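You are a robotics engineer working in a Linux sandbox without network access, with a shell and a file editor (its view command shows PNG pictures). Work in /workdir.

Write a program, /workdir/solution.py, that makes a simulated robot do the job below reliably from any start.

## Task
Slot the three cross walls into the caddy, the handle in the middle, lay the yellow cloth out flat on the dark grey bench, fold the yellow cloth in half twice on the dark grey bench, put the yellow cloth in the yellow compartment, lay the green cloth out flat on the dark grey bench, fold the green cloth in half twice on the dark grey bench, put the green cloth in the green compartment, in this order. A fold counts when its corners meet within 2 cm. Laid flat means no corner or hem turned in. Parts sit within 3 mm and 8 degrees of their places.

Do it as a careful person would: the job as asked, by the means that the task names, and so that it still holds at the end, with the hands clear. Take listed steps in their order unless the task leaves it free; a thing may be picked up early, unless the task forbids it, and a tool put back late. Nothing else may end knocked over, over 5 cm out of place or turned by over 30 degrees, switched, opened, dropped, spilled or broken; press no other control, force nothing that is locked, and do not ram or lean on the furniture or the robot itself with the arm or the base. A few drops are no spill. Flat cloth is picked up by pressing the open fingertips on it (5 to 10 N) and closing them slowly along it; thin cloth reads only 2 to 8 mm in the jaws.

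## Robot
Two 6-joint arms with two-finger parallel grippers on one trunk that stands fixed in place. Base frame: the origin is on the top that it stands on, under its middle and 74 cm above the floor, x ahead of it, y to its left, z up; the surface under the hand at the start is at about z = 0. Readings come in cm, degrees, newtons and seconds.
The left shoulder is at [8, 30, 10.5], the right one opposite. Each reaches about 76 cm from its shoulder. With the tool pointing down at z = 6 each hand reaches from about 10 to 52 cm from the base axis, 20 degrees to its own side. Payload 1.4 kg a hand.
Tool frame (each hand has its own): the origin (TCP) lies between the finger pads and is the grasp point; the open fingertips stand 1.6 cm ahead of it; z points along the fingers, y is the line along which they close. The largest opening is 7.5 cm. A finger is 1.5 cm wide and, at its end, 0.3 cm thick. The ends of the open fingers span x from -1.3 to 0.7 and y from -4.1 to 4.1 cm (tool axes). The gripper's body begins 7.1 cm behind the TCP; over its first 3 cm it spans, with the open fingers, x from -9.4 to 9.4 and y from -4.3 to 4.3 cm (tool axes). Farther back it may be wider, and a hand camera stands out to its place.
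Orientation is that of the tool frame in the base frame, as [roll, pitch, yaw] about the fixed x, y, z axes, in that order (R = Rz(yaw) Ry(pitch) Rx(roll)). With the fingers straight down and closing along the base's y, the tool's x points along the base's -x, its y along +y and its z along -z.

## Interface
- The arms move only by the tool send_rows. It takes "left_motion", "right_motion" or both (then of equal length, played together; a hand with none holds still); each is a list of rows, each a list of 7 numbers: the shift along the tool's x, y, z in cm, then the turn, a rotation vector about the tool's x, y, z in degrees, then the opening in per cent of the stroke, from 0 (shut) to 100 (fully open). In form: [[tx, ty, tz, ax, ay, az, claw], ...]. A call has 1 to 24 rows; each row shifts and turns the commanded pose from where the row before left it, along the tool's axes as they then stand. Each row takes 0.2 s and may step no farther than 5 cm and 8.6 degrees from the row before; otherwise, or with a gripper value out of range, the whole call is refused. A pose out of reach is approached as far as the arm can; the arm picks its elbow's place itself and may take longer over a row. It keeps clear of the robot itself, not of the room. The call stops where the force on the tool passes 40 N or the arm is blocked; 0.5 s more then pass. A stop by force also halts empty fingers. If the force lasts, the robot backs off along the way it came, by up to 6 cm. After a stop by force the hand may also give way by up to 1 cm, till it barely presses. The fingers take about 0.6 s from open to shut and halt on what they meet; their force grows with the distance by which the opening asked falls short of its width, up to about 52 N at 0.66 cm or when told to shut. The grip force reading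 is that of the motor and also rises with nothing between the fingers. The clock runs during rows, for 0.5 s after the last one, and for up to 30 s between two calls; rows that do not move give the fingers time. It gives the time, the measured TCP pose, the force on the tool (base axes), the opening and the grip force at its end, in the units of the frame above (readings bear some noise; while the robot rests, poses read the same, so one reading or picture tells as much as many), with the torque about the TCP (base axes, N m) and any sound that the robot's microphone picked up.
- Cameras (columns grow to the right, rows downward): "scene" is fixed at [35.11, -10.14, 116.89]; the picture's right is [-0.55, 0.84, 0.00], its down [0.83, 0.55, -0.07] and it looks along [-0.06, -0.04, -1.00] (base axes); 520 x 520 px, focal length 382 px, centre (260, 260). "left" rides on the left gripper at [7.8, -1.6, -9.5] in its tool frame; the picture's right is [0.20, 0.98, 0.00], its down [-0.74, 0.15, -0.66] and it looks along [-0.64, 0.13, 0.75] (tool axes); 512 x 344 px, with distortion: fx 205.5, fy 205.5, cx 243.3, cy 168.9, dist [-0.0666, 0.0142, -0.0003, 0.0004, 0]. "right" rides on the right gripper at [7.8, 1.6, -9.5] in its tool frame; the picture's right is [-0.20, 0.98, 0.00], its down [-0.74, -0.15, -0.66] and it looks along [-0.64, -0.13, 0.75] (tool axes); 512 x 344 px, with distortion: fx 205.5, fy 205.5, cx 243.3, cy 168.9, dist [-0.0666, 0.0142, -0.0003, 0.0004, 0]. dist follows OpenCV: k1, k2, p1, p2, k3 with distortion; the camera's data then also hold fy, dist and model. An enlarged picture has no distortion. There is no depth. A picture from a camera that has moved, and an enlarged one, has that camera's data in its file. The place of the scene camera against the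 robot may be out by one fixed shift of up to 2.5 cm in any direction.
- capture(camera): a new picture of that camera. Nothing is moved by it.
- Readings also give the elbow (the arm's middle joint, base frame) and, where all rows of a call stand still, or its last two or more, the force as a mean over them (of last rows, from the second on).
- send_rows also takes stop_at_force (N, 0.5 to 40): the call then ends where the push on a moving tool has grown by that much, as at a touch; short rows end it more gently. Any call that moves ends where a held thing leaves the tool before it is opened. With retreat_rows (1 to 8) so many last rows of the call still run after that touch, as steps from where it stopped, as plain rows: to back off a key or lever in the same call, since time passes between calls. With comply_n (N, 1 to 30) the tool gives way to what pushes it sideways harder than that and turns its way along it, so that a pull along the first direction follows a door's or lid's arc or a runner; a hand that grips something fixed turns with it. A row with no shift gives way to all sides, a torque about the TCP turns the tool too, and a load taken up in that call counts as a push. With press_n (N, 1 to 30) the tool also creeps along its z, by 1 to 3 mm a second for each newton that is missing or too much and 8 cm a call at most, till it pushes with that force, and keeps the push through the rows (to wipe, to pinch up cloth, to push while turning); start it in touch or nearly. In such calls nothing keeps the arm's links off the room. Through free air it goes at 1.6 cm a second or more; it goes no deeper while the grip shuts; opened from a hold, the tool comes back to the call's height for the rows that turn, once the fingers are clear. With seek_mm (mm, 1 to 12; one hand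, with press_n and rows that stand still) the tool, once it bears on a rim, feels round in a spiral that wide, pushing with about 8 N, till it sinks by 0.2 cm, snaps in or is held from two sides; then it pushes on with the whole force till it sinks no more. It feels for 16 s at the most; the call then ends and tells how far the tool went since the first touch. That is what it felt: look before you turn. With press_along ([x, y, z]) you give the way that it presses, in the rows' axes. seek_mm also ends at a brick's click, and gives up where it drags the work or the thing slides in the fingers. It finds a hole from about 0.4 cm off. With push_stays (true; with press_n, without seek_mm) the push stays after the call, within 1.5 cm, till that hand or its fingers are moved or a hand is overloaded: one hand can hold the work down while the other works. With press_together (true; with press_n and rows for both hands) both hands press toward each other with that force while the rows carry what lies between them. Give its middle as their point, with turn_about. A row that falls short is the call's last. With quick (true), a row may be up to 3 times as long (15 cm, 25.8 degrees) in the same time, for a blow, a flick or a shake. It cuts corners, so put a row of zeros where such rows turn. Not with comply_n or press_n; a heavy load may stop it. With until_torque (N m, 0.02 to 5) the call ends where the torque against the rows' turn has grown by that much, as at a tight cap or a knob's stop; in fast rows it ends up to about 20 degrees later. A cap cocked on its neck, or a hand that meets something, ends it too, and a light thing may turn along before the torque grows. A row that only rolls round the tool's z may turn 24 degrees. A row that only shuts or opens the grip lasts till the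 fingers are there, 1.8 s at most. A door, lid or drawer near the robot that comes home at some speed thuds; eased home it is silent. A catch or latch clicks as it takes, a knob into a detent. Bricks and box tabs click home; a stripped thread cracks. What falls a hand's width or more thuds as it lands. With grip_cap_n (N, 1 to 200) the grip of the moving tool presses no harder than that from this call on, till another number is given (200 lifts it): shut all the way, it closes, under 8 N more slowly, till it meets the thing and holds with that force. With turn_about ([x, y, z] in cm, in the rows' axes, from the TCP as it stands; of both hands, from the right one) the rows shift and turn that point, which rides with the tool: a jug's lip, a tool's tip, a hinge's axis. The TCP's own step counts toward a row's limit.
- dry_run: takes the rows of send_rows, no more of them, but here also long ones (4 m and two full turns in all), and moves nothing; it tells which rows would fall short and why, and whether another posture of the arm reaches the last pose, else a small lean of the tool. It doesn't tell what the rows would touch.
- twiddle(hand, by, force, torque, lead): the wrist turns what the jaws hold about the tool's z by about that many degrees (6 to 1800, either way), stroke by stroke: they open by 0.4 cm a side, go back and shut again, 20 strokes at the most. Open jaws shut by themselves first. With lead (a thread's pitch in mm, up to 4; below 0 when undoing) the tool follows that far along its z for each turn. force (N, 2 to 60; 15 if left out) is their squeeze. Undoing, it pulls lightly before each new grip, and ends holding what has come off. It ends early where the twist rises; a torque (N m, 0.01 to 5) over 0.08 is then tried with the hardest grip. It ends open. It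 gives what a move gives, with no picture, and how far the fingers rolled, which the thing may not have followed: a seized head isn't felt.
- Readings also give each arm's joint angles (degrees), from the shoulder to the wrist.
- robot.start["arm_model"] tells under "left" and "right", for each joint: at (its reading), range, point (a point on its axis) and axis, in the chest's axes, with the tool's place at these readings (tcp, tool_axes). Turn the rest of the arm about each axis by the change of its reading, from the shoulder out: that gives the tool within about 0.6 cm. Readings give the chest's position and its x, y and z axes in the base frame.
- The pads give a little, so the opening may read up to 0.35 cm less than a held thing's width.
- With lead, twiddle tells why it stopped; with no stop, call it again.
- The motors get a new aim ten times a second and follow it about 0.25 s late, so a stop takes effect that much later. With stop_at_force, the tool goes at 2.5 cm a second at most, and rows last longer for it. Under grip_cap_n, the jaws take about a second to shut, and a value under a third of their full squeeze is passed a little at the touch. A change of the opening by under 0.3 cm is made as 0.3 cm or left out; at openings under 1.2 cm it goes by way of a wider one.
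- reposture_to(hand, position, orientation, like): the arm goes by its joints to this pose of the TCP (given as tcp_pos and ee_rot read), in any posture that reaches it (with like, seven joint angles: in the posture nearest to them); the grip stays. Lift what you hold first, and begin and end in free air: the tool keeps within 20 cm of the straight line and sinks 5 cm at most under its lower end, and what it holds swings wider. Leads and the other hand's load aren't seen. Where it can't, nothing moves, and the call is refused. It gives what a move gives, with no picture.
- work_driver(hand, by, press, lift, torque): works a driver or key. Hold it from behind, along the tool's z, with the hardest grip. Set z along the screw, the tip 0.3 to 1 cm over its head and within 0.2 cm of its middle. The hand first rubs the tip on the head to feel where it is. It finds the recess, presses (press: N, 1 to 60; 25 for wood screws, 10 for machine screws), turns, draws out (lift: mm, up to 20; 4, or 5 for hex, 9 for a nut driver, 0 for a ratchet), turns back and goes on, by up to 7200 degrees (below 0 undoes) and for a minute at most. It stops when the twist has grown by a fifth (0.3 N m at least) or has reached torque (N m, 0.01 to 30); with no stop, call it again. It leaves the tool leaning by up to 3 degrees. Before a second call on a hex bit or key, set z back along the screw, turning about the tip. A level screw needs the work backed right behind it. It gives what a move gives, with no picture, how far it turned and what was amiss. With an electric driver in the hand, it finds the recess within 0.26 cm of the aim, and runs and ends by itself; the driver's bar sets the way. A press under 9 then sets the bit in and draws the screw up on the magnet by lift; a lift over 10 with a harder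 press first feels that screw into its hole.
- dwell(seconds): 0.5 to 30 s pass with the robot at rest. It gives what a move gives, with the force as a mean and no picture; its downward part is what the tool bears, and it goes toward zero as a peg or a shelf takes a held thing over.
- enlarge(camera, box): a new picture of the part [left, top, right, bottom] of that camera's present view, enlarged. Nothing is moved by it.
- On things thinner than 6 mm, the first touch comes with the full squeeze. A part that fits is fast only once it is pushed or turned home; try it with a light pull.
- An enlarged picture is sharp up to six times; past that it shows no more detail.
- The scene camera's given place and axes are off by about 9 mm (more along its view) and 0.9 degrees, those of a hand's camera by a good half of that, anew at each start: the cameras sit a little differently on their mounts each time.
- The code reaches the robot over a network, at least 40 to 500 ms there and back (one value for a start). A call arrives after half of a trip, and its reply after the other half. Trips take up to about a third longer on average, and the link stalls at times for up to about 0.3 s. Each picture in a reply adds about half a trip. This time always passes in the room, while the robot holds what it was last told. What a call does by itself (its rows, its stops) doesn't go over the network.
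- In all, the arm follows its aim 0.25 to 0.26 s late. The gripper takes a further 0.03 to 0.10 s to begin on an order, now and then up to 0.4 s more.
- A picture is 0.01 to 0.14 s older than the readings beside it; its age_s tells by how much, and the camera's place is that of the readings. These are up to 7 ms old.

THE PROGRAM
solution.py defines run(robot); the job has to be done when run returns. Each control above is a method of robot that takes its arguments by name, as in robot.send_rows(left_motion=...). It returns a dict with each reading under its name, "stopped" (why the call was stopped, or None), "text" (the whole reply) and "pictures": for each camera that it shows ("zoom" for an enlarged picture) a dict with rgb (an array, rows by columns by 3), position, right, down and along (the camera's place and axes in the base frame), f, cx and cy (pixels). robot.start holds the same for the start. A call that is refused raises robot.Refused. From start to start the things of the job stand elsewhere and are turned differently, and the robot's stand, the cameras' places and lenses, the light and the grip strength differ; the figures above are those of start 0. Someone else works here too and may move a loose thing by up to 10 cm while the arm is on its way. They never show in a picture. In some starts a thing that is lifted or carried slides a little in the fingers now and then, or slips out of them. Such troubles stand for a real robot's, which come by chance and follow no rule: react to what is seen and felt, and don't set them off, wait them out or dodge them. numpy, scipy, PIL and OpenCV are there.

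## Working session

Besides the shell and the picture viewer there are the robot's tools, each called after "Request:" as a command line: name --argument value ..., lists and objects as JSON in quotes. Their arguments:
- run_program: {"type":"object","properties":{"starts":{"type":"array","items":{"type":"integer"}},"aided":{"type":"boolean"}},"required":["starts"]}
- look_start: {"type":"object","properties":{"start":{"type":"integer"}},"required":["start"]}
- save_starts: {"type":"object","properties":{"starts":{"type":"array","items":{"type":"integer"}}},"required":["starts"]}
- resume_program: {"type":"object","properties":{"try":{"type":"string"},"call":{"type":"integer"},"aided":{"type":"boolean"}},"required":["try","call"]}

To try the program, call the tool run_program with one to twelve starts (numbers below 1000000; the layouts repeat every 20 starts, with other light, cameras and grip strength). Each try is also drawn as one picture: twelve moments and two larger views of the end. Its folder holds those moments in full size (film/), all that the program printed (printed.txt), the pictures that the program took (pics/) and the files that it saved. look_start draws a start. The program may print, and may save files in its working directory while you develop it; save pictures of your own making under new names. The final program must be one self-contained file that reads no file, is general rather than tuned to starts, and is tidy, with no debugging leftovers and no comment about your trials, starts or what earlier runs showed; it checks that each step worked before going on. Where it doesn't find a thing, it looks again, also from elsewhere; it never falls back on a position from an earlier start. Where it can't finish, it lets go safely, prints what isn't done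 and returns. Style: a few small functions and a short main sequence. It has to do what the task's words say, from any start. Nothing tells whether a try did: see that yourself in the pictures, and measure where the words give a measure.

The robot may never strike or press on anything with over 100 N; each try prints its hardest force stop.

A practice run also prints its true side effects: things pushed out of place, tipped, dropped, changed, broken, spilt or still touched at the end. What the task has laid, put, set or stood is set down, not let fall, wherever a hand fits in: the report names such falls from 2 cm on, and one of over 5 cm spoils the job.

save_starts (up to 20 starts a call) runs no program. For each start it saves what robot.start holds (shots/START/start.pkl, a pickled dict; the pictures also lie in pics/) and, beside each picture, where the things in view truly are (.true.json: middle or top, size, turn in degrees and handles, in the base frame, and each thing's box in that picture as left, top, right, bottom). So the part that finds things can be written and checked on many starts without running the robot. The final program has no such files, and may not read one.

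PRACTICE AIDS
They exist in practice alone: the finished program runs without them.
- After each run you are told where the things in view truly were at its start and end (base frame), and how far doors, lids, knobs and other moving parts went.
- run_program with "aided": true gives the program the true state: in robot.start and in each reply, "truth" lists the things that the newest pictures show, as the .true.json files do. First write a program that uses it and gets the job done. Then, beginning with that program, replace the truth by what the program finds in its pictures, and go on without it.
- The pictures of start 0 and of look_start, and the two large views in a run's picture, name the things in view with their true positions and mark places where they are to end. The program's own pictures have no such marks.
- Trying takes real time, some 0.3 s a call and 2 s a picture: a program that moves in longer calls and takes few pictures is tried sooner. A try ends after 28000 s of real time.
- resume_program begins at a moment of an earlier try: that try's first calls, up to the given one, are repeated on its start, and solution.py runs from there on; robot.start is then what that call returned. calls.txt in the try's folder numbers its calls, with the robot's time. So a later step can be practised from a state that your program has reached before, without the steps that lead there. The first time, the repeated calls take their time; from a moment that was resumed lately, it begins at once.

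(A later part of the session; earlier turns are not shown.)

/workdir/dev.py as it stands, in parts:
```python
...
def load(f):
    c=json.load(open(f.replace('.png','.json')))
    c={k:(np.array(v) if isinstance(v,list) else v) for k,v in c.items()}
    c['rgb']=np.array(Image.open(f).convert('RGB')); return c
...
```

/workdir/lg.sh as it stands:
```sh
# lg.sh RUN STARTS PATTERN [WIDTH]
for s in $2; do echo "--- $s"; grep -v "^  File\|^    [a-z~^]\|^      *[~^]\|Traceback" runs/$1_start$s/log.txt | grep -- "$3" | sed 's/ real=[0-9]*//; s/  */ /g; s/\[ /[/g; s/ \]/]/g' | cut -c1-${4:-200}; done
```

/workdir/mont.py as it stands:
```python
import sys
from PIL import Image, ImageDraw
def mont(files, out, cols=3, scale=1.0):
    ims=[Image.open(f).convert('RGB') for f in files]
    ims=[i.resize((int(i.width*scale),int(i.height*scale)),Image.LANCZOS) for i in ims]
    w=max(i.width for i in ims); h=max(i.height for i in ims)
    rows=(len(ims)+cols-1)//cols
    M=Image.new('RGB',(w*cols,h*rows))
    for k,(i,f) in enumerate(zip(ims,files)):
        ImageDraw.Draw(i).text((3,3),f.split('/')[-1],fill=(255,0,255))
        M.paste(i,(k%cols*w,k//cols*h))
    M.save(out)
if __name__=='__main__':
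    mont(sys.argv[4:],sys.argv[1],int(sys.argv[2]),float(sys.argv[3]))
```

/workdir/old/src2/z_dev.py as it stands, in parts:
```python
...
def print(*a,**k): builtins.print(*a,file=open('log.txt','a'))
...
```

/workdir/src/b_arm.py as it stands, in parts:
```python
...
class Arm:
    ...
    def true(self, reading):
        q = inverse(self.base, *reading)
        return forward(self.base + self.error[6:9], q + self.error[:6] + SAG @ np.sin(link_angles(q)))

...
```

Request:
run_program --starts '[0,1,2,3,4,5,6,7]' --aided true

```text
start 0: the program ran to its end; ended at 177 s after 113 calls; force stops 0; side effects: caddy rest is still touched; picture: runs/048_start0/film.png
truly, at the start (base frame, cm): end wall middle [27.3, -18.4, 2.3], turned 165.0 degrees; handle wall middle [28.1, -15.3, 3.6], turned 165.0 degrees; end wall middle [28.9, -12.2, 2.3], turned 165.0 degrees; yellow cloth middle [43.2, -65.6, 0.0], its own corners [[59.5, -76.8, -2.7], [54.6, -49.3, 0.1], [26.7, -54.8, 0.1], [32.8, -82.3, 0.3]], 100% lying open; dark grey bench top [18.5, -29.0, 0.0], turned 90.0 degrees; yellow compartment top [40.4, 5.5, 0.5], turned 90.0 degrees; green cloth middle [15.8, -65.2, 0.1], its own corners [[25.3, -83.5, 0.1], [33.9, -56.8, 0.1], [7.1, -47.6, 0.1], [-1.6, -74.4, 0.1]], 100% lying open; green compartment top [21.6, 5.5, 0.5], turned 90.0 degrees; wall rest middle [28.1, -15.3, 0.8], turned 75.0 degrees; cloth caddy middle [31.0, 5.5, 2.0], turned 90.0 degrees
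truly, at the end (base frame, cm): end wall middle [46.9, 4.6, 2.3], turned -95.0 degrees; handle wall middle [28.2, 5.9, 3.6], turned -95.0 degrees; end wall middle [9.5, 7.5, 2.3], turned -95.0 degrees; yellow cloth middle [43.2, -65.6, 0.0], its own corners [[59.5, -76.8, -2.7], [54.6, -49.3, 0.1], [26.7, -54.8, 0.1], [32.8, -82.3, 0.3]], 100% lying open; dark grey bench top [18.5, -29.0, 0.0], turned 90.0 degrees; yellow compartment top [37.6, 5.2, 0.5], turned 85.0 degrees; green cloth middle [15.8, -65.2, 0.1], its own corners [[25.3, -83.5, 0.1], [33.9, -56.8, 0.1], [7.1, -47.6, 0.1], [-1.6, -74.4, 0.1]], 100% lying open; green compartment top [18.8, 6.7, 0.5], turned 85.0 degrees; wall rest middle [9.4, -8.8, 1.9], turned 74.0 degrees; cloth caddy middle [28.2, 6.0, 2.0], turned 85.0 degrees; wipes carton middle [-8.0, 24.0, 5.5], turned 86.0 degrees

start 1: the program ran to its end; ended at 367 s after 225 calls; force stops 0; side effects: yellow cloth is still touched; picture: runs/048_start1/film.png
truly, at the start (base frame, cm): end wall middle [19.2, -18.5, 2.3], turned 155.0 degrees; handle wall middle [20.5, -15.6, 3.6], turned 155.0 degrees; end wall middle [21.9, -12.7, 2.3], turned 155.0 degrees; yellow cloth middle [38.9, -61.6, 0.0], its own corners [[54.2, -75.4, 0.1], [52.8, -47.3, 0.1], [24.5, -48.3, 0.1], [25.8, -76.4, 0.1]], 100% lying open; dark grey bench top [18.5, -29.0, 0.0], turned 90.0 degrees; yellow compartment top [40.4, 5.5, 0.5], turned 90.0 degrees; green cloth middle [13.1, -65.6, 0.1], its own corners [[29.8, -77.7, 0.1], [25.4, -49.9, 0.2], [-2.7, -53.9, 0.1], [1.7, -81.7, 0.1]], 100% lying open; green compartment top [21.6, 5.5, 0.5], turned 90.0 degrees; wall rest middle [20.5, -15.6, 0.8], turned 65.0 degrees;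 cloth caddy middle [31.0, 5.5, 2.0], turned 90.0 degrees
truly, at the end (base frame, cm): end wall middle [12.2, 5.5, 2.3], turned -90.0 degrees; handle wall middle [31.0, 5.6, 3.6], turned -90.0 degrees; end wall middle [49.7, 5.5, 2.3], turned -90.0 degrees; yellow cloth middle [32.0, -15.2, 1.2], its own corners [[27.6, -21.0, 6.0], [20.4, -17.8, 1.4], [19.6, -11.3, 0.1], [42.2, -27.2, 0.8]], 44% lying open; dark grey bench top [18.5, -29.0, 0.0], turned 90.0 degrees; yellow compartment top [40.3, 5.5, 0.5], turned 90.0 degrees; green cloth middle [13.1, -65.6, 0.0], its own corners [[29.8, -77.6, 0.1], [25.3, -49.9, 0.1], [-2.7, -53.9, 0.1], [1.7, -81.7, 0.1]], 100% lying open; green compartment top [21.5, 5.5, 0.5], turned 90.0 degrees; cloth caddy middle [30.9, 5.5, 2.0], turned 90.0 degrees; wall rest middle [-7.9, -17.3, 0.8], turned 59.0 degrees

start 2: the program ran to its end; ended at 198 s after 131 calls; force stops 0; side effects: caddy rest is still touched; picture: runs/048_start2/film.png
truly, at the start (base frame, cm): end wall middle [29.9, -26.4, 2.3], turned 157.0 degrees; handle wall middle [31.1, -23.4, 3.6], turned 157.0 degrees; end wall middle [32.3, -20.5, 2.3], turned 157.0 degrees; yellow cloth middle [36.7, -59.3, 0.1], its own corners [[49.9, -75.1, 0.1], [52.5, -47.1, 0.1], [24.3, -44.0, 0.1], [21.7, -72.0, 0.3]], 100% lying open; dark grey bench top [13.5, -29.0, 0.0], turned 90.0 degrees; yellow compartment top [35.4, 5.5, 0.5], turned 90.0 degrees; green cloth middle [6.9, -61.0, 0.0], its own corners [[19.7, -77.2, 0.1], [23.0, -49.2, 0.1], [-5.1, -45.4, 0.1], [-8.4, -73.4, 0.1]], 100% lying open; green compartment top [16.6, 5.5, 0.5], turned 90.0 degrees; wall rest middle [31.1, -23.4, 0.8], turned 67.0 degrees; cloth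 caddy middle [26.0, 5.5, 2.0], turned 90.0 degrees
truly, at the end (base frame, cm): end wall middle [44.6, 5.4, 2.3], turned -90.0 degrees; handle wall middle [25.9, 5.7, 3.6], turned -90.0 degrees; end wall middle [7.1, 5.7, 2.3], turned -90.0 degrees; yellow cloth middle [36.7, -59.3, 0.1], its own corners [[49.9, -75.1, 0.1], [52.5, -47.1, 0.1], [24.3, -44.0, 0.1], [21.7, -72.0, 0.3]], 100% lying open; dark grey bench top [13.5, -29.0, 0.0], turned 90.0 degrees; yellow compartment top [35.3, 5.5, 0.5], turned 90.0 degrees; green cloth middle [6.9, -61.0, 0.0], its own corners [[19.7, -77.2, 0.1], [23.0, -49.2, 0.1], [-5.1, -45.4, 0.1], [-8.4, -73.4, 0.1]], 100% lying open; green compartment top [16.5, 5.6, 0.5], turned 90.0 degrees; wall rest middle [8.4, -10.6, 2.0], turned 62.0 degrees; cloth caddy middle [25.9, 5.6, 2.0], turned 90.0 degrees; wipes carton middle [-13.0, 24.0, 5.5], turned 86.0 degrees

start 3: the program ran to its end; ended at 206 s after 129 calls; force stops 0; side effects: caddy rest is still touched; picture: runs/048_start3/film.png
truly, at the start (base frame, cm): end wall middle [26.5, -19.2, 2.3], turned 162.0 degrees; handle wall middle [27.4, -16.2, 3.6], turned 162.0 degrees; end wall middle [28.4, -13.1, 2.3], turned 162.0 degrees; yellow cloth middle [43.9, -64.1, 0.0], its own corners [[55.8, -81.0, 0.1], [58.3, -53.3, -3.7], [32.8, -47.8, 0.1], [27.9, -75.6, 0.1]], 100% lying open; yellow compartment top [40.4, 5.5, 0.5], turned 90.0 degrees; green cloth middle [14.5, -67.4, 0.0], its own corners [[28.9, -82.1, 0.1], [29.3, -54.0, 0.1], [0.9, -53.2, 0.1], [0.6, -81.3, 0.1]], 100% lying open; green compartment top [21.6, 5.5, 0.5], turned 90.0 degrees; wall rest middle [27.4, -16.2, 0.8], turned 72.0 degrees; cloth caddy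 middle [31.0, 5.5, 2.0], turned 90.0 degrees
truly, at the end (base frame, cm): end wall middle [48.4, 5.2, 2.3], turned -92.0 degrees; handle wall middle [29.6, 5.9, 3.6], turned -92.0 degrees; end wall middle [10.8, 6.5, 2.3], turned -92.0 degrees; yellow cloth middle [43.9, -64.1, 0.0], its own corners [[55.8, -81.0, 0.1], [58.3, -53.3, -3.7], [32.8, -47.8, 0.1], [27.9, -75.6, 0.1]], 100% lying open; dark grey bench top [18.5, -29.0, 0.0], turned 90.0 degrees; yellow compartment top [39.0, 5.5, 0.5], turned 88.0 degrees; green cloth middle [14.5, -67.4, 0.0], its own corners [[28.9, -82.1, 0.1], [29.3, -54.0, 0.1], [0.9, -53.2, 0.1], [0.6, -81.3, 0.1]], 100% lying open; green compartment top [20.2, 6.2, 0.5], turned 88.0 degrees; wall rest middle [10.7, -10.0, 2.0], turned 73.0 degrees; cloth caddy middle [29.6, 5.8, 2.0], turned 88.0 degrees; wipes carton middle [-8.0, 24.0, 5.5], turned 86.0 degrees

start 4: the program ran to its end; ended at 185 s after 118 calls; force stops 0; side effects: caddy rest is still touched; picture: runs/048_start4/film.png
truly, at the start (base frame, cm): end wall middle [25.0, -26.5, 2.3], turned -143.0 degrees; handle wall middle [23.1, -24.0, 3.6], turned -143.0 degrees; end wall middle [21.2, -21.4, 2.3], turned -143.0 degrees; yellow cloth middle [36.0, -59.9, 0.1], its own corners [[51.4, -73.6, 0.1], [49.8, -45.5, 0.1], [21.4, -46.7, 0.1], [23.1, -74.8, 0.3]], 100% lying open; yellow compartment top [35.4, 5.5, 0.5], turned 90.0 degrees; green cloth middle [8.8, -65.7, 0.1], its own corners [[23.9, -79.7, 0.1], [22.9, -51.7, 0.2], [-5.5, -52.2, 0.1], [-4.4, -80.3, 0.1]], 100% lying open; green compartment top [16.6, 5.5, 0.5], turned 90.0 degrees; wall rest middle [23.1, -24.0, 0.8], turned 127.0 degrees; cloth caddy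 middle [26.0, 5.5, 2.0], turned 90.0 degrees
truly, at the end (base frame, cm): end wall middle [44.9, 6.0, 2.3], turned -89.0 degrees; handle wall middle [26.1, 5.7, 3.6], turned -89.0 degrees; end wall middle [7.3, 5.5, 2.3], turned -89.0 degrees; yellow cloth middle [36.0, -59.9, 0.1], its own corners [[51.4, -73.6, 0.1], [49.8, -45.5, 0.1], [21.4, -46.7, 0.1], [23.1, -74.8, 0.3]], 100% lying open; dark grey bench top [13.5, -29.0, 0.0], turned 90.0 degrees; yellow compartment top [35.5, 5.8, 0.5], turned 91.0 degrees; green cloth middle [8.8, -65.7, 0.1], its own corners [[23.9, -79.7, 0.1], [22.9, -51.7, 0.2], [-5.5, -52.2, 0.1], [-4.4, -80.3, 0.1]], 100% lying open; green compartment top [16.7, 5.6, 0.5], turned 91.0 degrees; wall rest middle [0.8, -13.8, 2.2], turned -148.0 degrees; cloth caddy middle [26.1, 5.7, 2.0], turned 91.0 degrees; wipes carton middle [-13.0, 24.0, 5.5], turned 86.0 degrees

start 5: the program ran to its end; ended at 162 s after 101 calls; force stops 0; side effects: caddy rest is still touched; picture: runs/048_start5/film.png
truly, at the start (base frame, cm): end wall middle [32.7, -21.4, 2.3], turned -143.0 degrees; handle wall middle [30.7, -18.9, 3.6], turned -143.0 degrees; end wall middle [28.8, -16.3, 2.3], turned -143.0 degrees; yellow cloth middle [34.2, -58.8, 0.0], its own corners [[49.8, -72.3, 0.1], [47.8, -44.3, 0.1], [19.5, -45.8, 0.1], [21.5, -73.8, 0.1]], 100% lying open; dark grey bench top [13.5, -29.0, 0.0], turned 90.0 degrees; yellow compartment top [35.4, 5.5, 0.5], turned 90.0 degrees; green cloth middle [7.6, -63.2, 0.1], its own corners [[24.2, -75.3, 0.1], [19.9, -47.5, 0.2], [-8.2, -51.5, 0.1], [-3.8, -79.3, 0.1]], 100% lying open; green compartment top [16.6, 5.5, 0.5], turned 90.0 degrees; wall rest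 middle [30.7, -18.9, 0.8], turned 127.0 degrees; cloth caddy middle [26.0, 5.5, 2.0], turned 90.0 degrees
truly, at the end (base frame, cm): end wall middle [44.4, 5.8, 2.3], turned -91.0 degrees; handle wall middle [25.6, 6.4, 3.6], turned -91.0 degrees; end wall middle [6.8, 6.7, 2.3], turned -91.0 degrees; yellow cloth middle [34.2, -58.8, 0.0], its own corners [[49.8, -72.3, 0.1], [47.8, -44.3, 0.1], [19.5, -45.8, 0.1], [21.5, -73.8, 0.1]], 100% lying open; dark grey bench top [13.5, -29.0, 0.0], turned 90.0 degrees; yellow compartment top [35.0, 6.1, 0.5], turned 89.0 degrees; green cloth middle [7.6, -63.2, 0.1], its own corners [[24.2, -75.3, 0.1], [19.9, -47.5, 0.2], [-8.2, -51.5, 0.1], [-3.8, -79.3, 0.1]], 100% lying open; green compartment top [16.2, 6.5, 0.5], turned 89.0 degrees; wall rest middle [12.5, -8.4, 2.1], turned 90.0 degrees; cloth caddy middle [25.6, 6.3, 2.0], turned 89.0 degrees; wipes carton middle [-13.0, 24.0, 5.5], turned 86.0 degrees

start 6: the program ran to its end; ended at 237 s after 148 calls; force stops 0; side effects: none; picture: runs/048_start6/film.png
truly, at the start (base frame, cm): end wall middle [26.0, -22.8, 2.3], turned 165.0 degrees; handle wall middle [26.8, -19.7, 3.6], turned 165.0 degrees; end wall middle [27.6, -16.6, 2.3], turned 165.0 degrees; yellow cloth middle [35.5, -66.4, 0.0], its own corners [[47.2, -83.4, 0.1], [52.4, -55.7, 0.1], [24.5, -50.1, 0.1], [19.4, -77.7, 0.1]], 100% lying open; dark grey bench top [13.5, -29.0, 0.0], turned 90.0 degrees; yellow compartment top [35.4, 5.5, 0.5], turned 90.0 degrees; green cloth middle [9.3, -65.5, 0.1], its own corners [[21.0, -82.5, 0.1], [26.2, -54.8, 0.1], [-1.6, -49.2, 0.1], [-6.8, -76.8, 0.1]], 100% lying open; green compartment top [16.6, 5.5, 0.5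], turned 90.0 degrees; wall rest middle [26.8, -19.7, 0.8], turned 75.0 degrees; cloth caddy middle [26.0, 5.5, 2.0], turned 90.0 degrees
truly, at the end (base frame, cm): end wall middle [44.2, 5.5, 2.3], turned -91.0 degrees; handle wall middle [25.4, 5.9, 3.6], turned -91.0 degrees; end wall middle [6.5, 6.5, 2.3], turned -92.0 degrees; yellow cloth middle [32.5, -25.4, 0.1], its own corners [[46.4, -40.7, 0.1], [47.7, -12.5, 0.1], [19.4, -10.8, 0.1], [18.3, -38.9, 0.3]], 100% lying open; dark grey bench top [13.5, -29.0, 0.0], turned 90.0 degrees; yellow compartment top [34.7, 5.7, 0.5], turned 89.0 degrees; green cloth middle [9.3, -65.5, 0.0], its own corners [[21.1, -82.5, 0.1], [26.1, -54.7, 0.1], [-1.6, -49.2, 0.1], [-6.8, -76.8, 0.1]], 100% lying open; green compartment top [15.9, 6.2, 0.5], turned 89.0 degrees; cloth caddy middle [25.3, 5.9, 2.0], turned 89.0 degrees

start 7: the program ran to its end; ended at 176 s after 108 calls; force stops 0; side effects: caddy rest is still touched; picture: runs/048_start7/film.png
truly, at the start (base frame, cm): end wall middle [27.3, -17.7, 2.3], turned -145.0 degrees; handle wall middle [25.5, -15.1, 3.6], turned -145.0 degrees; end wall middle [23.7, -12.5, 2.3], turned -145.0 degrees; yellow cloth middle [35.9, -66.9, 0.1], its own corners [[48.9, -82.9, 0.1], [51.8, -54.9, 0.1], [23.7, -51.5, 0.1], [20.8, -79.5, 0.3]], 100% lying open; dark grey bench top [13.5, -29.0, 0.0], turned 90.0 degrees; yellow compartment top [35.4, 5.5, 0.5], turned 90.0 degrees; green cloth middle [10.4, -60.7, 0.1], its own corners [[24.0, -76.2, 0.1], [25.9, -48.1, 0.1], [-2.4, -45.8, 0.1], [-4.2, -73.8, 0.1]], 100% lying open; green compartment top [16.6, 5.5, 0.5], turned 90.0 degrees; wall rest middle [25.5, -15.1, 0.8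], turned 125.0 degrees; cloth caddy middle [26.0, 5.5, 2.0], turned 90.0 degrees
truly, at the end (base frame, cm): end wall middle [7.0, 6.7, 2.3], turned -91.0 degrees; handle wall middle [25.8, 6.4, 3.6], turned -92.0 degrees; end wall middle [44.6, 5.8, 2.3], turned -92.0 degrees; yellow cloth middle [35.9, -66.9, 0.1], its own corners [[48.9, -82.9, 0.1], [51.8, -54.9, 0.1], [23.7, -51.5, 0.1], [20.8, -79.5, 0.3]], 100% lying open; dark grey bench top [13.5, -29.0, 0.0], turned 90.0 degrees; yellow compartment top [35.2, 6.0, 0.5], turned 88.0 degrees; green cloth middle [10.4, -60.7, 0.1], its own corners [[24.0, -76.2, 0.1], [25.9, -48.1, 0.1], [-2.4, -45.8, 0.1], [-4.2, -73.8, 0.1]], 100% lying open; green compartment top [16.4, 6.5, 0.5], turned 88.0 degrees; wall rest middle [13.2, -9.2, 2.1], turned 103.0 degrees; cloth caddy middle [25.8, 6.3, 2.0], turned 88.0 degrees; wipes carton middle [-13.0, 24.0, 5.5], turned 86.0 degrees
```

```bash
cd /workdir && for s in 1 6; do echo "--- $s"; sed -n '/## rest/,$p' runs/048_start$s/log.txt | grep -v "level\|touch" | sed 's/ real=[0-9]*//; s/  */ /g; s/\[ /[/g; s/ \]/]/g' | cut -c1-220; done; bash lg.sh 048 "0 2 3 4 5 7" "released\|Trouble\|Stopped\|STOP\|Slipped" 150
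```

```text
--- 1
## rest call 137 t=207.1
== move rest [25.2 -17.2 0.75] [-0. 0. -32.39] -> [-2.84 -19.4 0.75] [-0. 0. 69.84]
 locate share 0.40 moved [0.14 0.52 0.16] [0.02 0.03 -0.35]
 before grip r t=214.5 c=142 tip=[25.59 -16.5 0.78] d=[0.26 0.21 -0.13] dR=[0.4 -0.5 -0.1] F=[-3.2 -2.4 -0.5] w=3.64
 gripped r t=216.5 c=143 tip=[25.59 -16.41 0.84] d=[0.26 0.29 -0.07] dR=[0.7 -0.3 -0.] F=[-1.2 -2.2 0.8] w=1.51
 locate share 0.28 moved [-0.82 0.11 0.45] [0.11 -0. -0.41]
## yellow call 147 t=224.9
PAR flat {'slack': 0.6, 'stroke': 1}
 see yellow at [39.99 -60.68] 3.1 size [28.46 28.77] area 733 TRUE open 1.0 top 0.2 d [28.1 28.1 28.3 28.4 39.7 40.2] corners [55.3 -74.7 0.1] [53.6 -46.6 0.1] [25.3 -47.9 0.1] [26.9 -76. 0.1] err [0.5 0.1 3.5 0.9]
 slide [39.99 -60.68 0.] -> [32. -24.57 0.] by -6 cost -10 path [36.39 -49.86 0.] [29.58 -13.42 0.]
 on r t=237.9 c=152 tip=[35.88 -50.34 0.02] d=[-0.52 -0.48 0.02] dR=[-0.8 0.5 -0.3] F=[0.4 0.6 8.] w=0.0
 slid r t=244.7 c=154 tip=[29.39 -14.11 0.15] d=[-0.19 -0.68 0.15] dR=[-0.8 0.1 0.6] F=[-2.3 -2.4 4.1] w=0.0
 see yellow at [32.2 -25.1] 0.0 size [29. 28.8] area 777 TRUE open 1.0 top 0.3 d [28.1 28.2 28.2 28.3 39.5 40.2] corners [47. -39.7 0.1] [46.9 -11.6 0.1] [18.6 -11.2 0.1] [18.8 -39.4 0.3] err [0.4 0.2 0.3 0.6]
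## yellowflat call 158 t=252.1
PAR once {'slack': 0.6, 'stroke': 1}
 corner [-0.21 -0.61] hidden False
 corner [-0.41 -0.49] hidden False
 before w [4.54 4.54] d [28.1 28.2 28.2 28.3 39.5 40.2] P [14.8 -14.6 0.1] [14.7 13.5 0.1] [-13.6 13.9 0.1] [-13.4 -14.3 0.3]
 pinched l t=279.3 c=175 tip=[43.35 -13.63 0.65] d=[0.81 -0.02 0.33] dR=[-0.4 -1.9 0.5] F=[5.1 -4.3 7.6] w=0.38
 pinched r t=279.3 c=175 tip=[43.15 -38.62 -0.11] d=[0.81 -0.13 0.02] dR=[-0.2 -2.2 -0.2] F=[3.4 0.5 7.3] w=0.24
 pinched w [0.18 0.23] d [20. 24. 26.4 28.1 33. 36.8] P [11.4 -14.2 0.1] [11.6 12.2 0.4] [-7.8 17.2 0.1] [-12.4 -10.6 0.3]
 corner [-0.99 3.11] hidden False
 over w [0.18 0.23] d [8.5 10.5 25.8 26.6 28.1 31.5] P [-4.2 -13.5 6.4] [-4.1 13.1 6.5] [-8. 17.2 0.1] [-12.3 -10.6 0.3]
 down w [0.18 0.23] d [4.3 4.9 24.4 26.5 28. 30.3] P [-6.9 -13.3 0.9] [-7. 13.2 1.4] [-8.6 17. 0.1] [-11.2 -10.9 0.3]
 opened w [4.48 4.46] d [2.3 4.4 24.4 26.7 28.1 30.3] P [-10.8 -13.2 0.6] [-10.9 13.5 1.4] [-8.6 17.1 0.1] [-11.2 -10.9 0.3]
 stroked l t=297.2 c=190 tip=[19.59 -12.77 0.94] d=[0.44 -0.04 0.5] dR=[-0.7 -0.8 0.4] F=[-0.7 -0.6 6.8] w=4.48
 stroked r t=297.2 c=190 tip=[19.35 -37.63 0.17] d=[-0.1 0.09 0.12] dR=[0.6 -0.1 0.1] F=[0.9 -0.5 9.8] w=4.45
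 see yellow at [26.55 -22.94] 4.0 size [15.04 30.1] area 376 TRUE open 0.51 top 1.8 d [2.5 6. 23.8 26.3 28. 30.3] corners [21.7 -38.5 0.4] [18.4 -12.4 0.6] [22.6 -8.2 0.1] [21.1 -36.1 0.3]
 done w [4.48 4.46] d [2.5 6. 23.8 26.3 28. 30.3] P [-10.5 -13.4 0.4] [-13.8 12.7 0.6] [-9.6 16.9 0.1] [-11.1 -11. 0.3]
## yellowonce call 194 t=306.4
PAR twice {'slack': 0.6, 'stroke': 1}
 see yellow at [33.79 -15.1] -24.3 size [29.89 15.08] area 380 TRUE open 0.55 top 2.7 d [2.7 6.9 23.6 26.3 27.7 30.3] corners [44.3 -27.9 0.5] [20.3 -17. 1.3] [19.7 -10.2 0.1] [41.7 -27. 0.3]
 corner [-0.39 -1.69] hidden False
 corner [-0.3 0.08] hidden False
 before w [4.48 4.46] d [2.7 6.9 23.6 26.3 27.7 30.3] P [14.8 -7.4 0.5] [-11.5 -7.3 1.3] [-14.9 -1.3 0.1] [12.1 -7.5 0.3]
 pinched l t=360.4 c=221 tip=[45.53 -16.85 0.7] d=[0.39 0.13 0.41] dR=[0. -0.8 0.4] F=[4.3 -4.2 8.5] w=0.0
 pinched r t=360.4 c=221 tip=[41.63 -25.46 0.24] d=[0.66 -0.43 0.06] dR=[-0.9 -1.8 -0.4] F=[3.7 -1. 9.] w=0.49
 pinched w [0. 0.18] d [0.5 6.8 22.6 23. 26.5 27.] P [11.7 -7.2 0.1] [-10.8 -7.6 1.3] [-14.3 -1.9 0.1] [12.2 -7.4 0.]
Traceback (most recent call last):
 File "solution.py", line 1375, in run
 DEV['stage']=stage; p=f(cell,colour,*([p] if p else [])); mark(cell,colour+stage,p=p)
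 ~^^^^^^^^^^^^^^^^^^^^^^^^^^^^^^^^^
 File "solution.py", line 1251, in fold_twice
 return fold(cell, colour, see_cloth(cell, colour, place), [(-90, 26), (90, 30)], DEV['par']['slack'])
 File "solution.py", line 1223, in fold
 haul({arm: [arc(held[arm], ends[arm], part) for part in (.14, .28, .4, .5, .6, .74)] for arm in arms}, step=1.2)
 ~~~~^^^^^^^^^^^^^^^^^^^^^^^^^^^^^^^^^^^^^^^^^^^^^^^^^^^^^^^^^^^^^^^^^^^^^^^^^^^^^^^^^^^^^^^^^^^^^^^^^^^^^^^^^^^^
 File "solution.py", line 1130, in haul
 raise Slipped('the cloth is not in the fingers')
<run_path>.Slipped: the cloth is not in the fingers

--- 6
## rest call 127 t=190.6
== move rest [30.9 -20.62 0.75] [-0. 0. -54.76] -> [-2.84 -19.4 0.75] [-0. 0. 69.84]
 locate share 0.32 moved [-0.04 -0.03 0.08] [0.06 -0.03 -1.71]
 before grip r t=198.5 c=132 tip=[31.14 -20.83 0.73] d=[0.32 -0.04 -0.1] dR=[0.1 -0.5 -0.2] F=[-1.2 -0.4 1.3] w=3.6
 gripped r t=200.5 c=133 tip=[31.15 -20.8 0.75] d=[0.33 -0.01 -0.08] dR=[0.1 -0.6 -0.1] F=[0.9 0.7 2.6] w=1.51
 locate share 0.27 moved [-0.45 0.2 0.37] [0.11 -0.03 -0.15]
## yellow call 137 t=209.8
PAR flat {'slack': 0.6, 'stroke': 1}
 see yellow at [35.57 -65.88] -10.5 size [28.53 28.98] area 733 TRUE open 1.0 top 0.2 d [28.1 28.2 28.4 28.5 39.7 40.3] corners [49.3 -83.1 0.1] [53.9 -55.2 0.1] [25.9 -50.3 0.1] [21.4 -78. 0.1] err [2.1 1.5 0.9 2.6]
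 slide [35.57 -65.88 0.] -> [32. -24.78 0.] by 7 cost -8 path [35.6 -54.7 0.] [30.58 -13.7 0.]
 on r t=222.8 c=142 tip=[35.23 -55.31 -0.09] d=[-0.37 -0.61 -0.09] dR=[-0.5 0.4 0.] F=[-0.1 -0.1 5.9] w=0.0
 slid r t=229.5 c=144 tip=[30.37 -14.34 0.1] d=[-0.21 -0.64 0.1] dR=[-1.4 0.3 0.5] F=[-3.1 -2.2 2.1] w=0.0
 see yellow at [32.05 -24.98] -3.0 size [29.21 28.86] area 779 TRUE open 1.0 top 0.3 d [28.1 28.2 28.2 28.4 39.5 40.3] corners [47.5 -40.4 0.1] [48.2 -12.2 0.1] [19.8 -11.1 0.1] [19.4 -39.2 0.3] err [1.2 1. 1.8 2.]
## yellowflat call 148 t=236.9
PAR once {'slack': 0.0, 'stroke': 0}
Traceback (most recent call last):
 File "solution.py", line 1375, in run
 DEV['stage']=stage; p=f(cell,colour,*([p] if p else [])); mark(cell,colour+stage,p=p)
 ~^^^^^^^^^^^^^^^^^^^^^^^^^^^^^^^^^
 File "solution.py", line 1245, in fold_once
 return fold(cell, colour, patch, [(-90, max(lean, 10)), (-90, 5)], DEV['par']['slack'])
 ~~~^^^^^^^^^^
TypeError: '>' not supported between instances of 'int' and 'NoneType'

--- 0
 released [0. -0.1 0.] yaw 0 tilt 0 z [0.5, 6.7] caddy [31.0, 5.5] 90.0
 released [0. 0. 0.05] yaw 0 tilt 0 z [0.5, 4.0] caddy [30.9, 5.5] 90.0
 released [0. 0. 0.05] yaw 0 tilt 0 z [0.5, 4.0] caddy [30.9, 5.5] 90.0
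<run_path>.Stopped: a pose was out of reach
--- 2
 released [0. 0.1 0.] yaw 0 tilt 0 z [0.5, 6.7] caddy [26.0, 5.5] 90.0
 released [-0. 0. 0.05] yaw 0 tilt 0 z [0.5, 4.0] caddy [26.0, 5.5] 90.0
 released [0. 0. 0.05] yaw 0 tilt 0 z [0.5, 4.0] caddy [26.0, 5.5] 90.0
<run_path>.Stopped: a pose was out of reach
--- 3
 released [0. 0.1 0.] yaw 0 tilt 0 z [0.5, 6.7] caddy [31.0, 5.5] 90.0
 released [-0. 0.1 0.05] yaw 0 tilt 0 z [0.5, 4.0] caddy [31.0, 5.6] 90.0
 released [0. -0.1 0.05] yaw 0 tilt 0 z [0.5, 4.0] caddy [31.0, 5.6] 90.0
<run_path>.Stopped: a pose was out of reach
--- 4
 released [0. -0.1 0.] yaw 0 tilt 0 z [0.5, 6.7] caddy [26.0, 5.5] 90.0
 released [0. -0.03 0.05] yaw 0 tilt 0 z [0.5, 4.0] caddy [26.1, 5.7] 91.0
 released [-0. 0.13 0.05] yaw 0 tilt 0 z [0.5, 4.0] caddy [26.1, 5.7] 91.0
<run_path>.Stopped: a pose was out of reach
--- 5
 released [0. 0.1 0.] yaw 0 tilt 0 z [0.5, 6.7] caddy [26.0, 5.5] 90.0
 released [-0. -0.1 0.05] yaw 0 tilt 0 z [0.5, 4.0] caddy [26.0, 5.5] 90.0
 released [0. 0. 0.05] yaw 0 tilt 0 z [0.5, 4.0] caddy [26.0, 5.5] 90.0
<run_path>.Stopped: a pose was out of reach
--- 7
 released [0. 0.1 0.] yaw 0 tilt 0 z [0.5, 6.7] caddy [26.0, 5.5] 90.0
 released [-0. 0. 0.05] yaw 0 tilt 0 z [0.5, 4.0] caddy [26.0, 5.5] 90.0
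 released [0. 0. 0.05] yaw 0 tilt 0 z [0.5, 4.0] caddy [26.0, 5.5] 90.0
<run_path>.Stopped: a pose was out of reach
```

```bash
cd /workdir && grep -h "TEXT" runs/048_start*/log.txt | cut -c1-330 | head -8; ls runs/048_start1/k*.jpg | tail -22 | xargs -n1 basename | tr '\n' ' '; python3 mont.py v/m.png 4 0.75 $(ls runs/048_start1/k*.jpg | tail -20 | head -16)
```

```text
   TEXT 112 ["right hand out of reach, approached as far as the arm can: row 12 (row 12: the arm would meet the robot's body; short by 0.5 cm and 0.0 degrees)"]
   TEXT 130 ["right hand out of reach, approached as far as the arm can: row 16 (row 16: the arm would meet the robot's body; short by 0.5 cm and 0.0 degrees)"]
   TEXT 128 ["right hand out of reach, approached as far as the arm can: row 12 (row 12: the arm would meet the robot's body; short by 0.9 cm and 0.0 degrees)"]
   TEXT 117 ["right hand out of reach, approached as far as the arm can: row 1 (row 1: the arm would meet the robot's body; short by 1.2 cm and 3.0 degrees)"]
   TEXT 100 ["right hand out of reach, approached as far as the arm can: row 15 (row 15: the arm would meet the robot's body; short by 1.2 cm and 2.0 degrees)"]
   TEXT 107 ["right hand out of reach, approached as far as the arm can: row 11 (row 11: the arm would meet the robot's body; short by 1.6 cm and 2.0 degrees)"]
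k057_135.jpg k058_136.jpg k059_136.jpg k060_139.jpg k061_147.jpg k062_149c.jpg k063_158c.jpg k064_161s.jpg k065_162s.jpg k066_177pil.jpg k067_178pir.jpg k068_181s.jpg k069_183dol.jpg k070_184dor.jpg k071_186opl.jpg k072_187opr.jpg k073_194c.jpg k074_204c.jpg k075_208s.jpg k076_209s.jpg k077_223pil.jpg k078_224pir.jpg 
```

View /workdir/v/m.png

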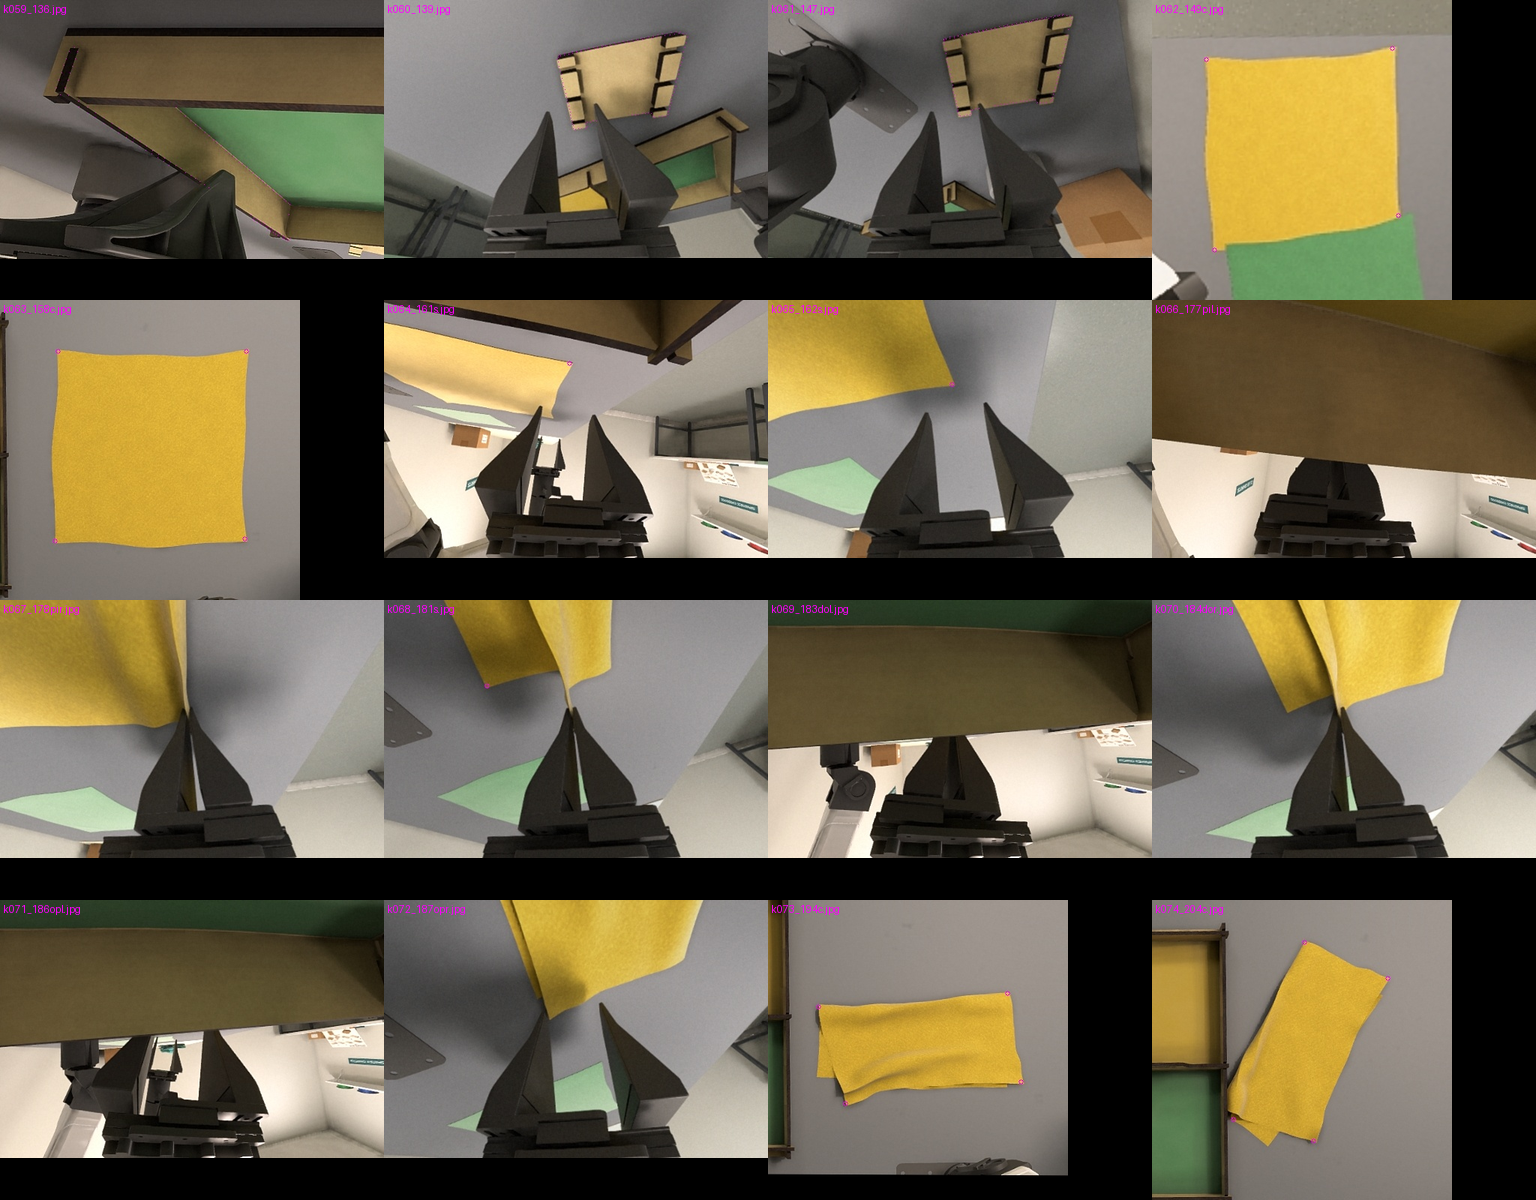

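```bash
cd /workdir && sed -n '/handling the cloths/,$p' old/src6/h_cloth.py | sed -n '/^def pinch/,$p' | grep -v "^$" | awk '/^def (trail|slide|fold_place|put_in)/{s=1;next} /^def /{s=0} !s' | cut -c1-190; grep -l "once" runs/0{3,4}*/log.txt | wc -l; for f in runs/03[6-9]*/log.txt; do grep -A200 "## yellowflat\|## greenflat" $f | grep " see " | sed 's/  */ /g; s/\[ /[/g' | awk -v f=${f:5:12} '{ if ($0 ~ /open 0\.[4-6]/) print f, $0}' | sed 's/corners.*//' | cut -c1-170; done | head -30
```

```text
21
037_start4/l  see yellow at [32.24 -22.09] -33.7 size [14.34 29.38] area 384 TRUE open 0.55 top 2.2 d [1.8 2.1 26.5 27.7 28.2 29.4] 
039_start10/  see yellow at [34.2 -21.77] -28.9 size [14.39 28.73] area 377 TRUE open 0.54 top 2.5 d [0.8 1.2 27.4 28. 28.2 28.8] 
039_start3/l  see yellow at [34.54 -22.17] -31.6 size [16.28 28.59] area 393 TRUE open 0.55 top 1.8 d [2. 4.7 27.6 27.9 28.1 28.8] 
039_start6/l  see yellow at [33.71 -21.89] -32.1 size [14.16 28.81] area 366 TRUE open 0.51 top 2.1 d [2.7 3.8 27.2 27.4 27.6 28.2] 
039_start9/l  see yellow at [34.52 -21.71] -30.6 size [14.76 28.76] area 387 TRUE open 0.55 top 1.0 d [0.2 0.7 27.8 27.8 28. 28. ] 
039_start9/l  see green at [33.46 -21.94] -36.7 size [15.69 29.45] area 388 TRUE open 0.54 top 2.4 d [2. 4.2 26.5 27.9 28.2 29.7] 
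```

```bash
cd /workdir && ls old/src6; grep -n "^def \|^class " old/src6/h_cloth.py; sed -n '/^def ridge\|^def fold_once\|^def lift/,/^def fold_twice/p' old/src6/h_cloth.py | cut -c1-200 | head -90
```

```text
a_head.py
b_arm.py
c_view.py
d_fit.py
e_calibrate.py
f_cell.py
g_walls.py
h_cloth.py
z_dev.py
10:class Patch(Placed):
34:def cloth_patch(cell, view, colour, toward):
47:def see_cloth(cell, colour, expected, toward=0.):
73:def least_lean(arm, stops):
78:def bear(arms, force):
87:def press(spots):
111:def gather(arms):
119:class Ridge:
172:def fold_place(cell):
176:def trail(patch, grip, path):
184:def slide(cell, patch, goal, angle):
208:def lay_flat(cell, colour):
220:def fold_once(cell, colour, patch):
232:def fold_twice(cell, colour, patch):
243:def put_in(cell, colour, patch):
def fold_once(cell, colour, patch):
    sheet = upright(cell.locate(patch.view, patch.sheet(colour, (SIDE, SIDE)), [cell.caddy, cell.rest], .5, 1.5))
    sheet = sheet.placed(*raised(sheet.pose, .2))
    lean = max(least_lean(cell.left, [(sheet.point(0, SIDE / 2 - 2, 2.5), patch.angle - 90)]), 10)
    ridge = Ridge(cell, sheet, (0, SIDE / 2 - 2), (0, 2 - SIDE / 2), [(0, lean), (180, 10)], 6.5 if DEV['v'] & 2 else 5.5)
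    place = at([cell.right.base[0] + 23.8, cell.caddy.origin[1] - 24.5])
    note(f' fold once lean {lean}')  # dev
    ridge.pinch()
    ridge.lay(place, -121, (54, 12), (ridge.middle + [2, 0, 13], ridge.angle, 25))
    return see_cloth(cell, colour, patch.origin, -31)


def fold_twice(cell, colour, patch):
```

```bash
cd /workdir && sed -n '111,171p' old/src6/h_cloth.py | cut -c1-200; ls runs | awk -F_ '{print $1}' | uniq -c | awk '{printf "%s:%s ",$2,$1}'; python3 -c "
import json,glob
t=json.load(open(glob.glob('shots/12/pics/*scene*.true.json')[0]))
for x in (t if isinstance(t,list) else t.get('things',t)):
    if 'cloth'in x['name'] : print(x)
"
```

```text
def gather(arms):
    """Shut the fingers slowly along the bench."""
    send({arm: [[0] * 6 + [100 * opening / STROKE] for opening in (*np.linspace(arm.opening, 1.3, 7)[1:], 0)] for arm in arms})
    for arm in arms:
        arm.opening = 0
        log(arm, 'pinched')  # dev


class Ridge:
    """A line across a cloth, which the left hand holds at its start and the right hand at its end."""

    def __init__(self, cell, sheet, start, end, stances, opening):
        start, end = at(sheet.point(*start, 0)), at(sheet.point(*end, 0))
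        self.cell, self.arms, self.sheet, self.opening = cell, cell.arms, sheet, opening
        self.middle, self.angle = (start + end) / 2, bearing(end - start)
        self.hands = [(-arm.side * dist(start, end) / 2 * X + abs(lean) / 90 * UP, tool(yaw, lean))
                      for arm, (yaw, lean) in zip(self.arms, stances)]

    def poses(self, middle, angle, tilt=0., apart=0.):
        """The hands' poses with the ridge at this place and angle, tilted the way it is laid down."""
        frame = middle, turn(angle * UP) @ turn(tilt * X)
        return {arm: carried((tip - arm.side * apart * X, axes), ORIGIN, frame) for arm, (tip, axes) in zip(self.arms, self.hands)}

    def move(self, *stops, opening=None, **how):
        poses = [self.poses(*stop) for stop in stops]
        drive({arm: [(*pose[arm], opening) for pose in poses] for arm in self.arms}, **how)

    def pinch(self):
        """Gather the cloth up along the line, each hand where its own camera shows the place."""
        cell, spots = self.cell, self.poses(self.middle, self.angle)
        over = self.poses(self.middle + 8 * UP, self.angle, apart=4)
        drive({arm: arm.route(*arm.reaching(pose[0], arm.attitude(*pose)), 10, self.opening) for arm, pose in over.items()})
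        self.move((self.middle + 5 * UP, self.angle, 0, 1.5))
        for arm, (tip, axes) in spots.items():
            seen = cell.locate(look(arm), self.sheet, [cell.caddy, cell.rest], .6, 1.5)
            spots[arm] = at(carried((tip, axes), self.sheet.pose, seen.pose)[0], tip[2]), turn(turn_of(seen.axes @ self.sheet.axes.T) * UP) @ axes
        rec('plan', self, spots=[p[0] for p in spots.values()])  # dev
        press(spots)
        rec('pressed', self)  # dev
        gather(self.arms)
        rec('gathered', self, True)  # dev
        frame = self.middle, turn(self.angle * UP)
        self.hands = [carried((at(arm.pose[0], tip[2]), axes), frame, ORIGIN) for arm, (tip, axes) in spots.items()]
        bear(self.arms, 0)

    def lay(self, end, angle, tilts, *lift, over=0.):
        """Lift the ridge by these stops till the cloth hangs, draw its hem along toward `end`, lay it down and let go."""
        way, hang = heading(angle - 90), (SIDE - self.opening) / 2 + .5
        stops = [(end - back * way + (height + over * back / RUN) * UP, angle, tilts[1] + (tilts[0] - tilts[1]) * back / RUN)
                 for back, height in ((RUN, hang + 3.2), (RUN - 1.5, hang + 1.4), (10, hang - 1.5), (1.5, 2.4), (0, 1.2))]
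        self.move((self.middle + 2.5 * UP, self.angle), step=1.5)
        rec('raised', self, True)  # dev
        self.move(*lift, stops[0], step=1.5, spin=4)
        rec('hung', self, True)  # dev
        self.move(*stops[1:], step=1.2)
        rec('laid', self, True)  # dev
        back = np.sin(np.radians(tilts[1])) * way + np.cos(np.radians(tilts[1])) * UP
        self.move((end + 1.6 * UP, angle, tilts[1]), opening=2.2, grip=.8)
        self.move((end + 1.6 * UP + 3.5 * back, angle, tilts[1]), (end + 3.5 * back + 7 * UP, angle, tilts[1] / 2, 3), step=1.2, spin=4)


002:1 003:1 004:1 005:1 006:1 007:1 008:1 009:1 010:1 011:3 012:12 013:4 014:8 015:6 016:3 017:6 018:1 019:1 020:1 021:4 022:12 023:1 024:1 025:8 026:1 027:1 028:1 029:1 030:1 031:1 032:1 033:1 034:1 035:1 036:8 037:8 038:1 039:8 040:1 041:1 042:1 043:1 044:1 045:1 046:1 047:1 048:8 {'name': 'yellow cloth', 'centre': [34.8, -60.8, 0.1], 'corners': [[50.5, -73.8, 0.1], [48.0, -45.9, 0.1], [19.7, -48.5, 0.1], [22.5, -75.9, 0.3]], 'top_z': 2.1, 'own_corners': [[50.5, -73.8, 0.1], [48.0, -45.9, 0.1], [19.7, -48.5, 0.1], [22.5, -75.9, 0.3]], 'lies_open': 1.0, 'box': [77, 32, 228, 178]}
{'name': 'green cloth', 'centre': [12.9, -63.9, 1.2], 'corners': [[21.0, -71.8, 0.1], [21.6, -55.2, 0.1], [2.6, -53.2, 0.1], [7.0, -74.7, 0.2]], 'top_z': 4.3, 'own_corners': [[7.0, -74.7, 0.2], [21.0, -71.8, 0.1], [21.6, -55.2, 0.1], [2.6, -53.2, 0.1]], 'lies_open': 0.43, 'box': [190, 15, 285, 103]}
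{'name': 'cloth caddy', 'centre': [26.0, 5.5, 2.0], 'size': [19.4, 40.4, 4.0], 'yaw': 90.0, 'tilt': 0, 'foot_top_z': [0.0, 4.0], 'box': [190, 273, 379, 413]}
```

```bash
cd /workdir; grep -h "real=" runs/048_start1/log.txt | sed 's/tip=.*//' | awk 'NR%8==1' | cut -c1-70; cat geo.py | head -40
```

```text
  before grip r t=38.5 c=19 real=46 
  mouth r t=146.2 c=97 real=166 
  on r t=237.9 c=152 real=259 
  level -0.23 push 8.0 l t=267.5 c=169 real=301 
  pinched l t=279.3 c=175 real=326 
  level 0.03 push 8.0 l t=348.4 c=215 real=426 
  level 0.03 push 8.0 l t=351.8 c=219 real=431 
exec(open('/workdir/src/a_head.py').read()+open('/workdir/src/b_arm.py').read())
np.set_printoptions(precision=1,suppress=True,linewidth=200)
def A(*v): return np.array(v,float)
BL,BR=A(6,30,10.5),A(6,-30,10.5)
def marg(b,p,R):
    q=inverse(b,p,R); return min((q-JOINT_LOW).min(),(JOINT_HIGH-q).min(),q[2]-ELBOW_BEND-10),q
def spheres(b,p,R,side,w=5.5):
    q=inverse(b,p,R); an=link_angles(q); o=heading(q[0]); S=[]
    pts=[b+SHOULDER*o]
    for l,a in zip(LINKS,an): pts.append(pts[-1]+l*(np.sin(a)*o+np.cos(a)*UP))
    for t in np.linspace(0,1,10): S.append((*(pts[0]+t*(pts[1]-pts[0])),4.5))
    for t in np.linspace(0,1,10): S.append((*(pts[1]+t*(pts[2]-pts[1])),4.))
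    out=np.sin(an[2]-np.pi/2)*o+np.cos(an[2]-np.pi/2)*UP
    for t in (0,4,7.5): S.append((*(pts[3]+t*out),3.6))
    for z in (-10,-13,-16,-19): S.append((*(p+R@A(-4.4,0,z)),3.1))
    S.append((*(p+R@A(8,-1.6*side,-12)),1.7)); S.append((*(p+R@A(3,-1*side,-12.7)),.6)); S.append((*(p+R@A(-8.2,0,-11)),1.4))
    for y in (-3.5,0,3.5):
        for x in (-8.2,-4.4,-.8): S.append((*(p+R@A(x,y,-8)),1.2))
    return np.array(S)
def clear(l,r):
    a,b=spheres(BL,*l,1),spheres(BR,*r,-1)
    d=np.linalg.norm(a[:,None,:3]-b[None,:,:3],axis=2)-a[:,None,3]-b[None,:,3]
    i,j=np.unravel_index(d.argmin(),d.shape); return d.min(),i,j
def pair(c,psi,half,ll,rl,face=False,tilt=0,way=None):
    d=heading(psi); T=np.eye(3) if not tilt else turn(tilt*np.cross(UP,heading(way)))
    return (c-half*d,T@tool(psi,ll)),(c+half*d,T@tool(psi+180*face,rl))
def show(tag,l,r):
    ml,ql=marg(BL,*l); mr,qr=marg(BR,*r); c=clear(l,r)
    print(f'{tag:34s} L {ml:5.1f} {ql} R {mr:5.1f} {qr} clear {c[0]:.1f} {c[1]},{c[2]}')
if __name__=='__main__':
    for psi,ry,rl,ll,h in ((-60,0,-25,25,4.5),(-60,0,-15,20,5.65),(-60,0,-5,15,7.5),(-70,1,25,25,5.35),(-70,1,15,20,7.4),(-30,0,-20,20,5.75)):
        show(f'meas {psi} {ry} {rl} {ll}',*pair(A(34,-19,5),psi,h,ll,rl,ry))
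    for c in ((26,-21),(31,-22.7),(34,-22)):
        for psi in (0,-10,-20,-35,-50):
            for ll,rl in ((25,-20),(35,-12)): show(f'{c} {psi} {ll} {rl}',*pair(A(*c,0),psi,5.75,ll,rl))
```

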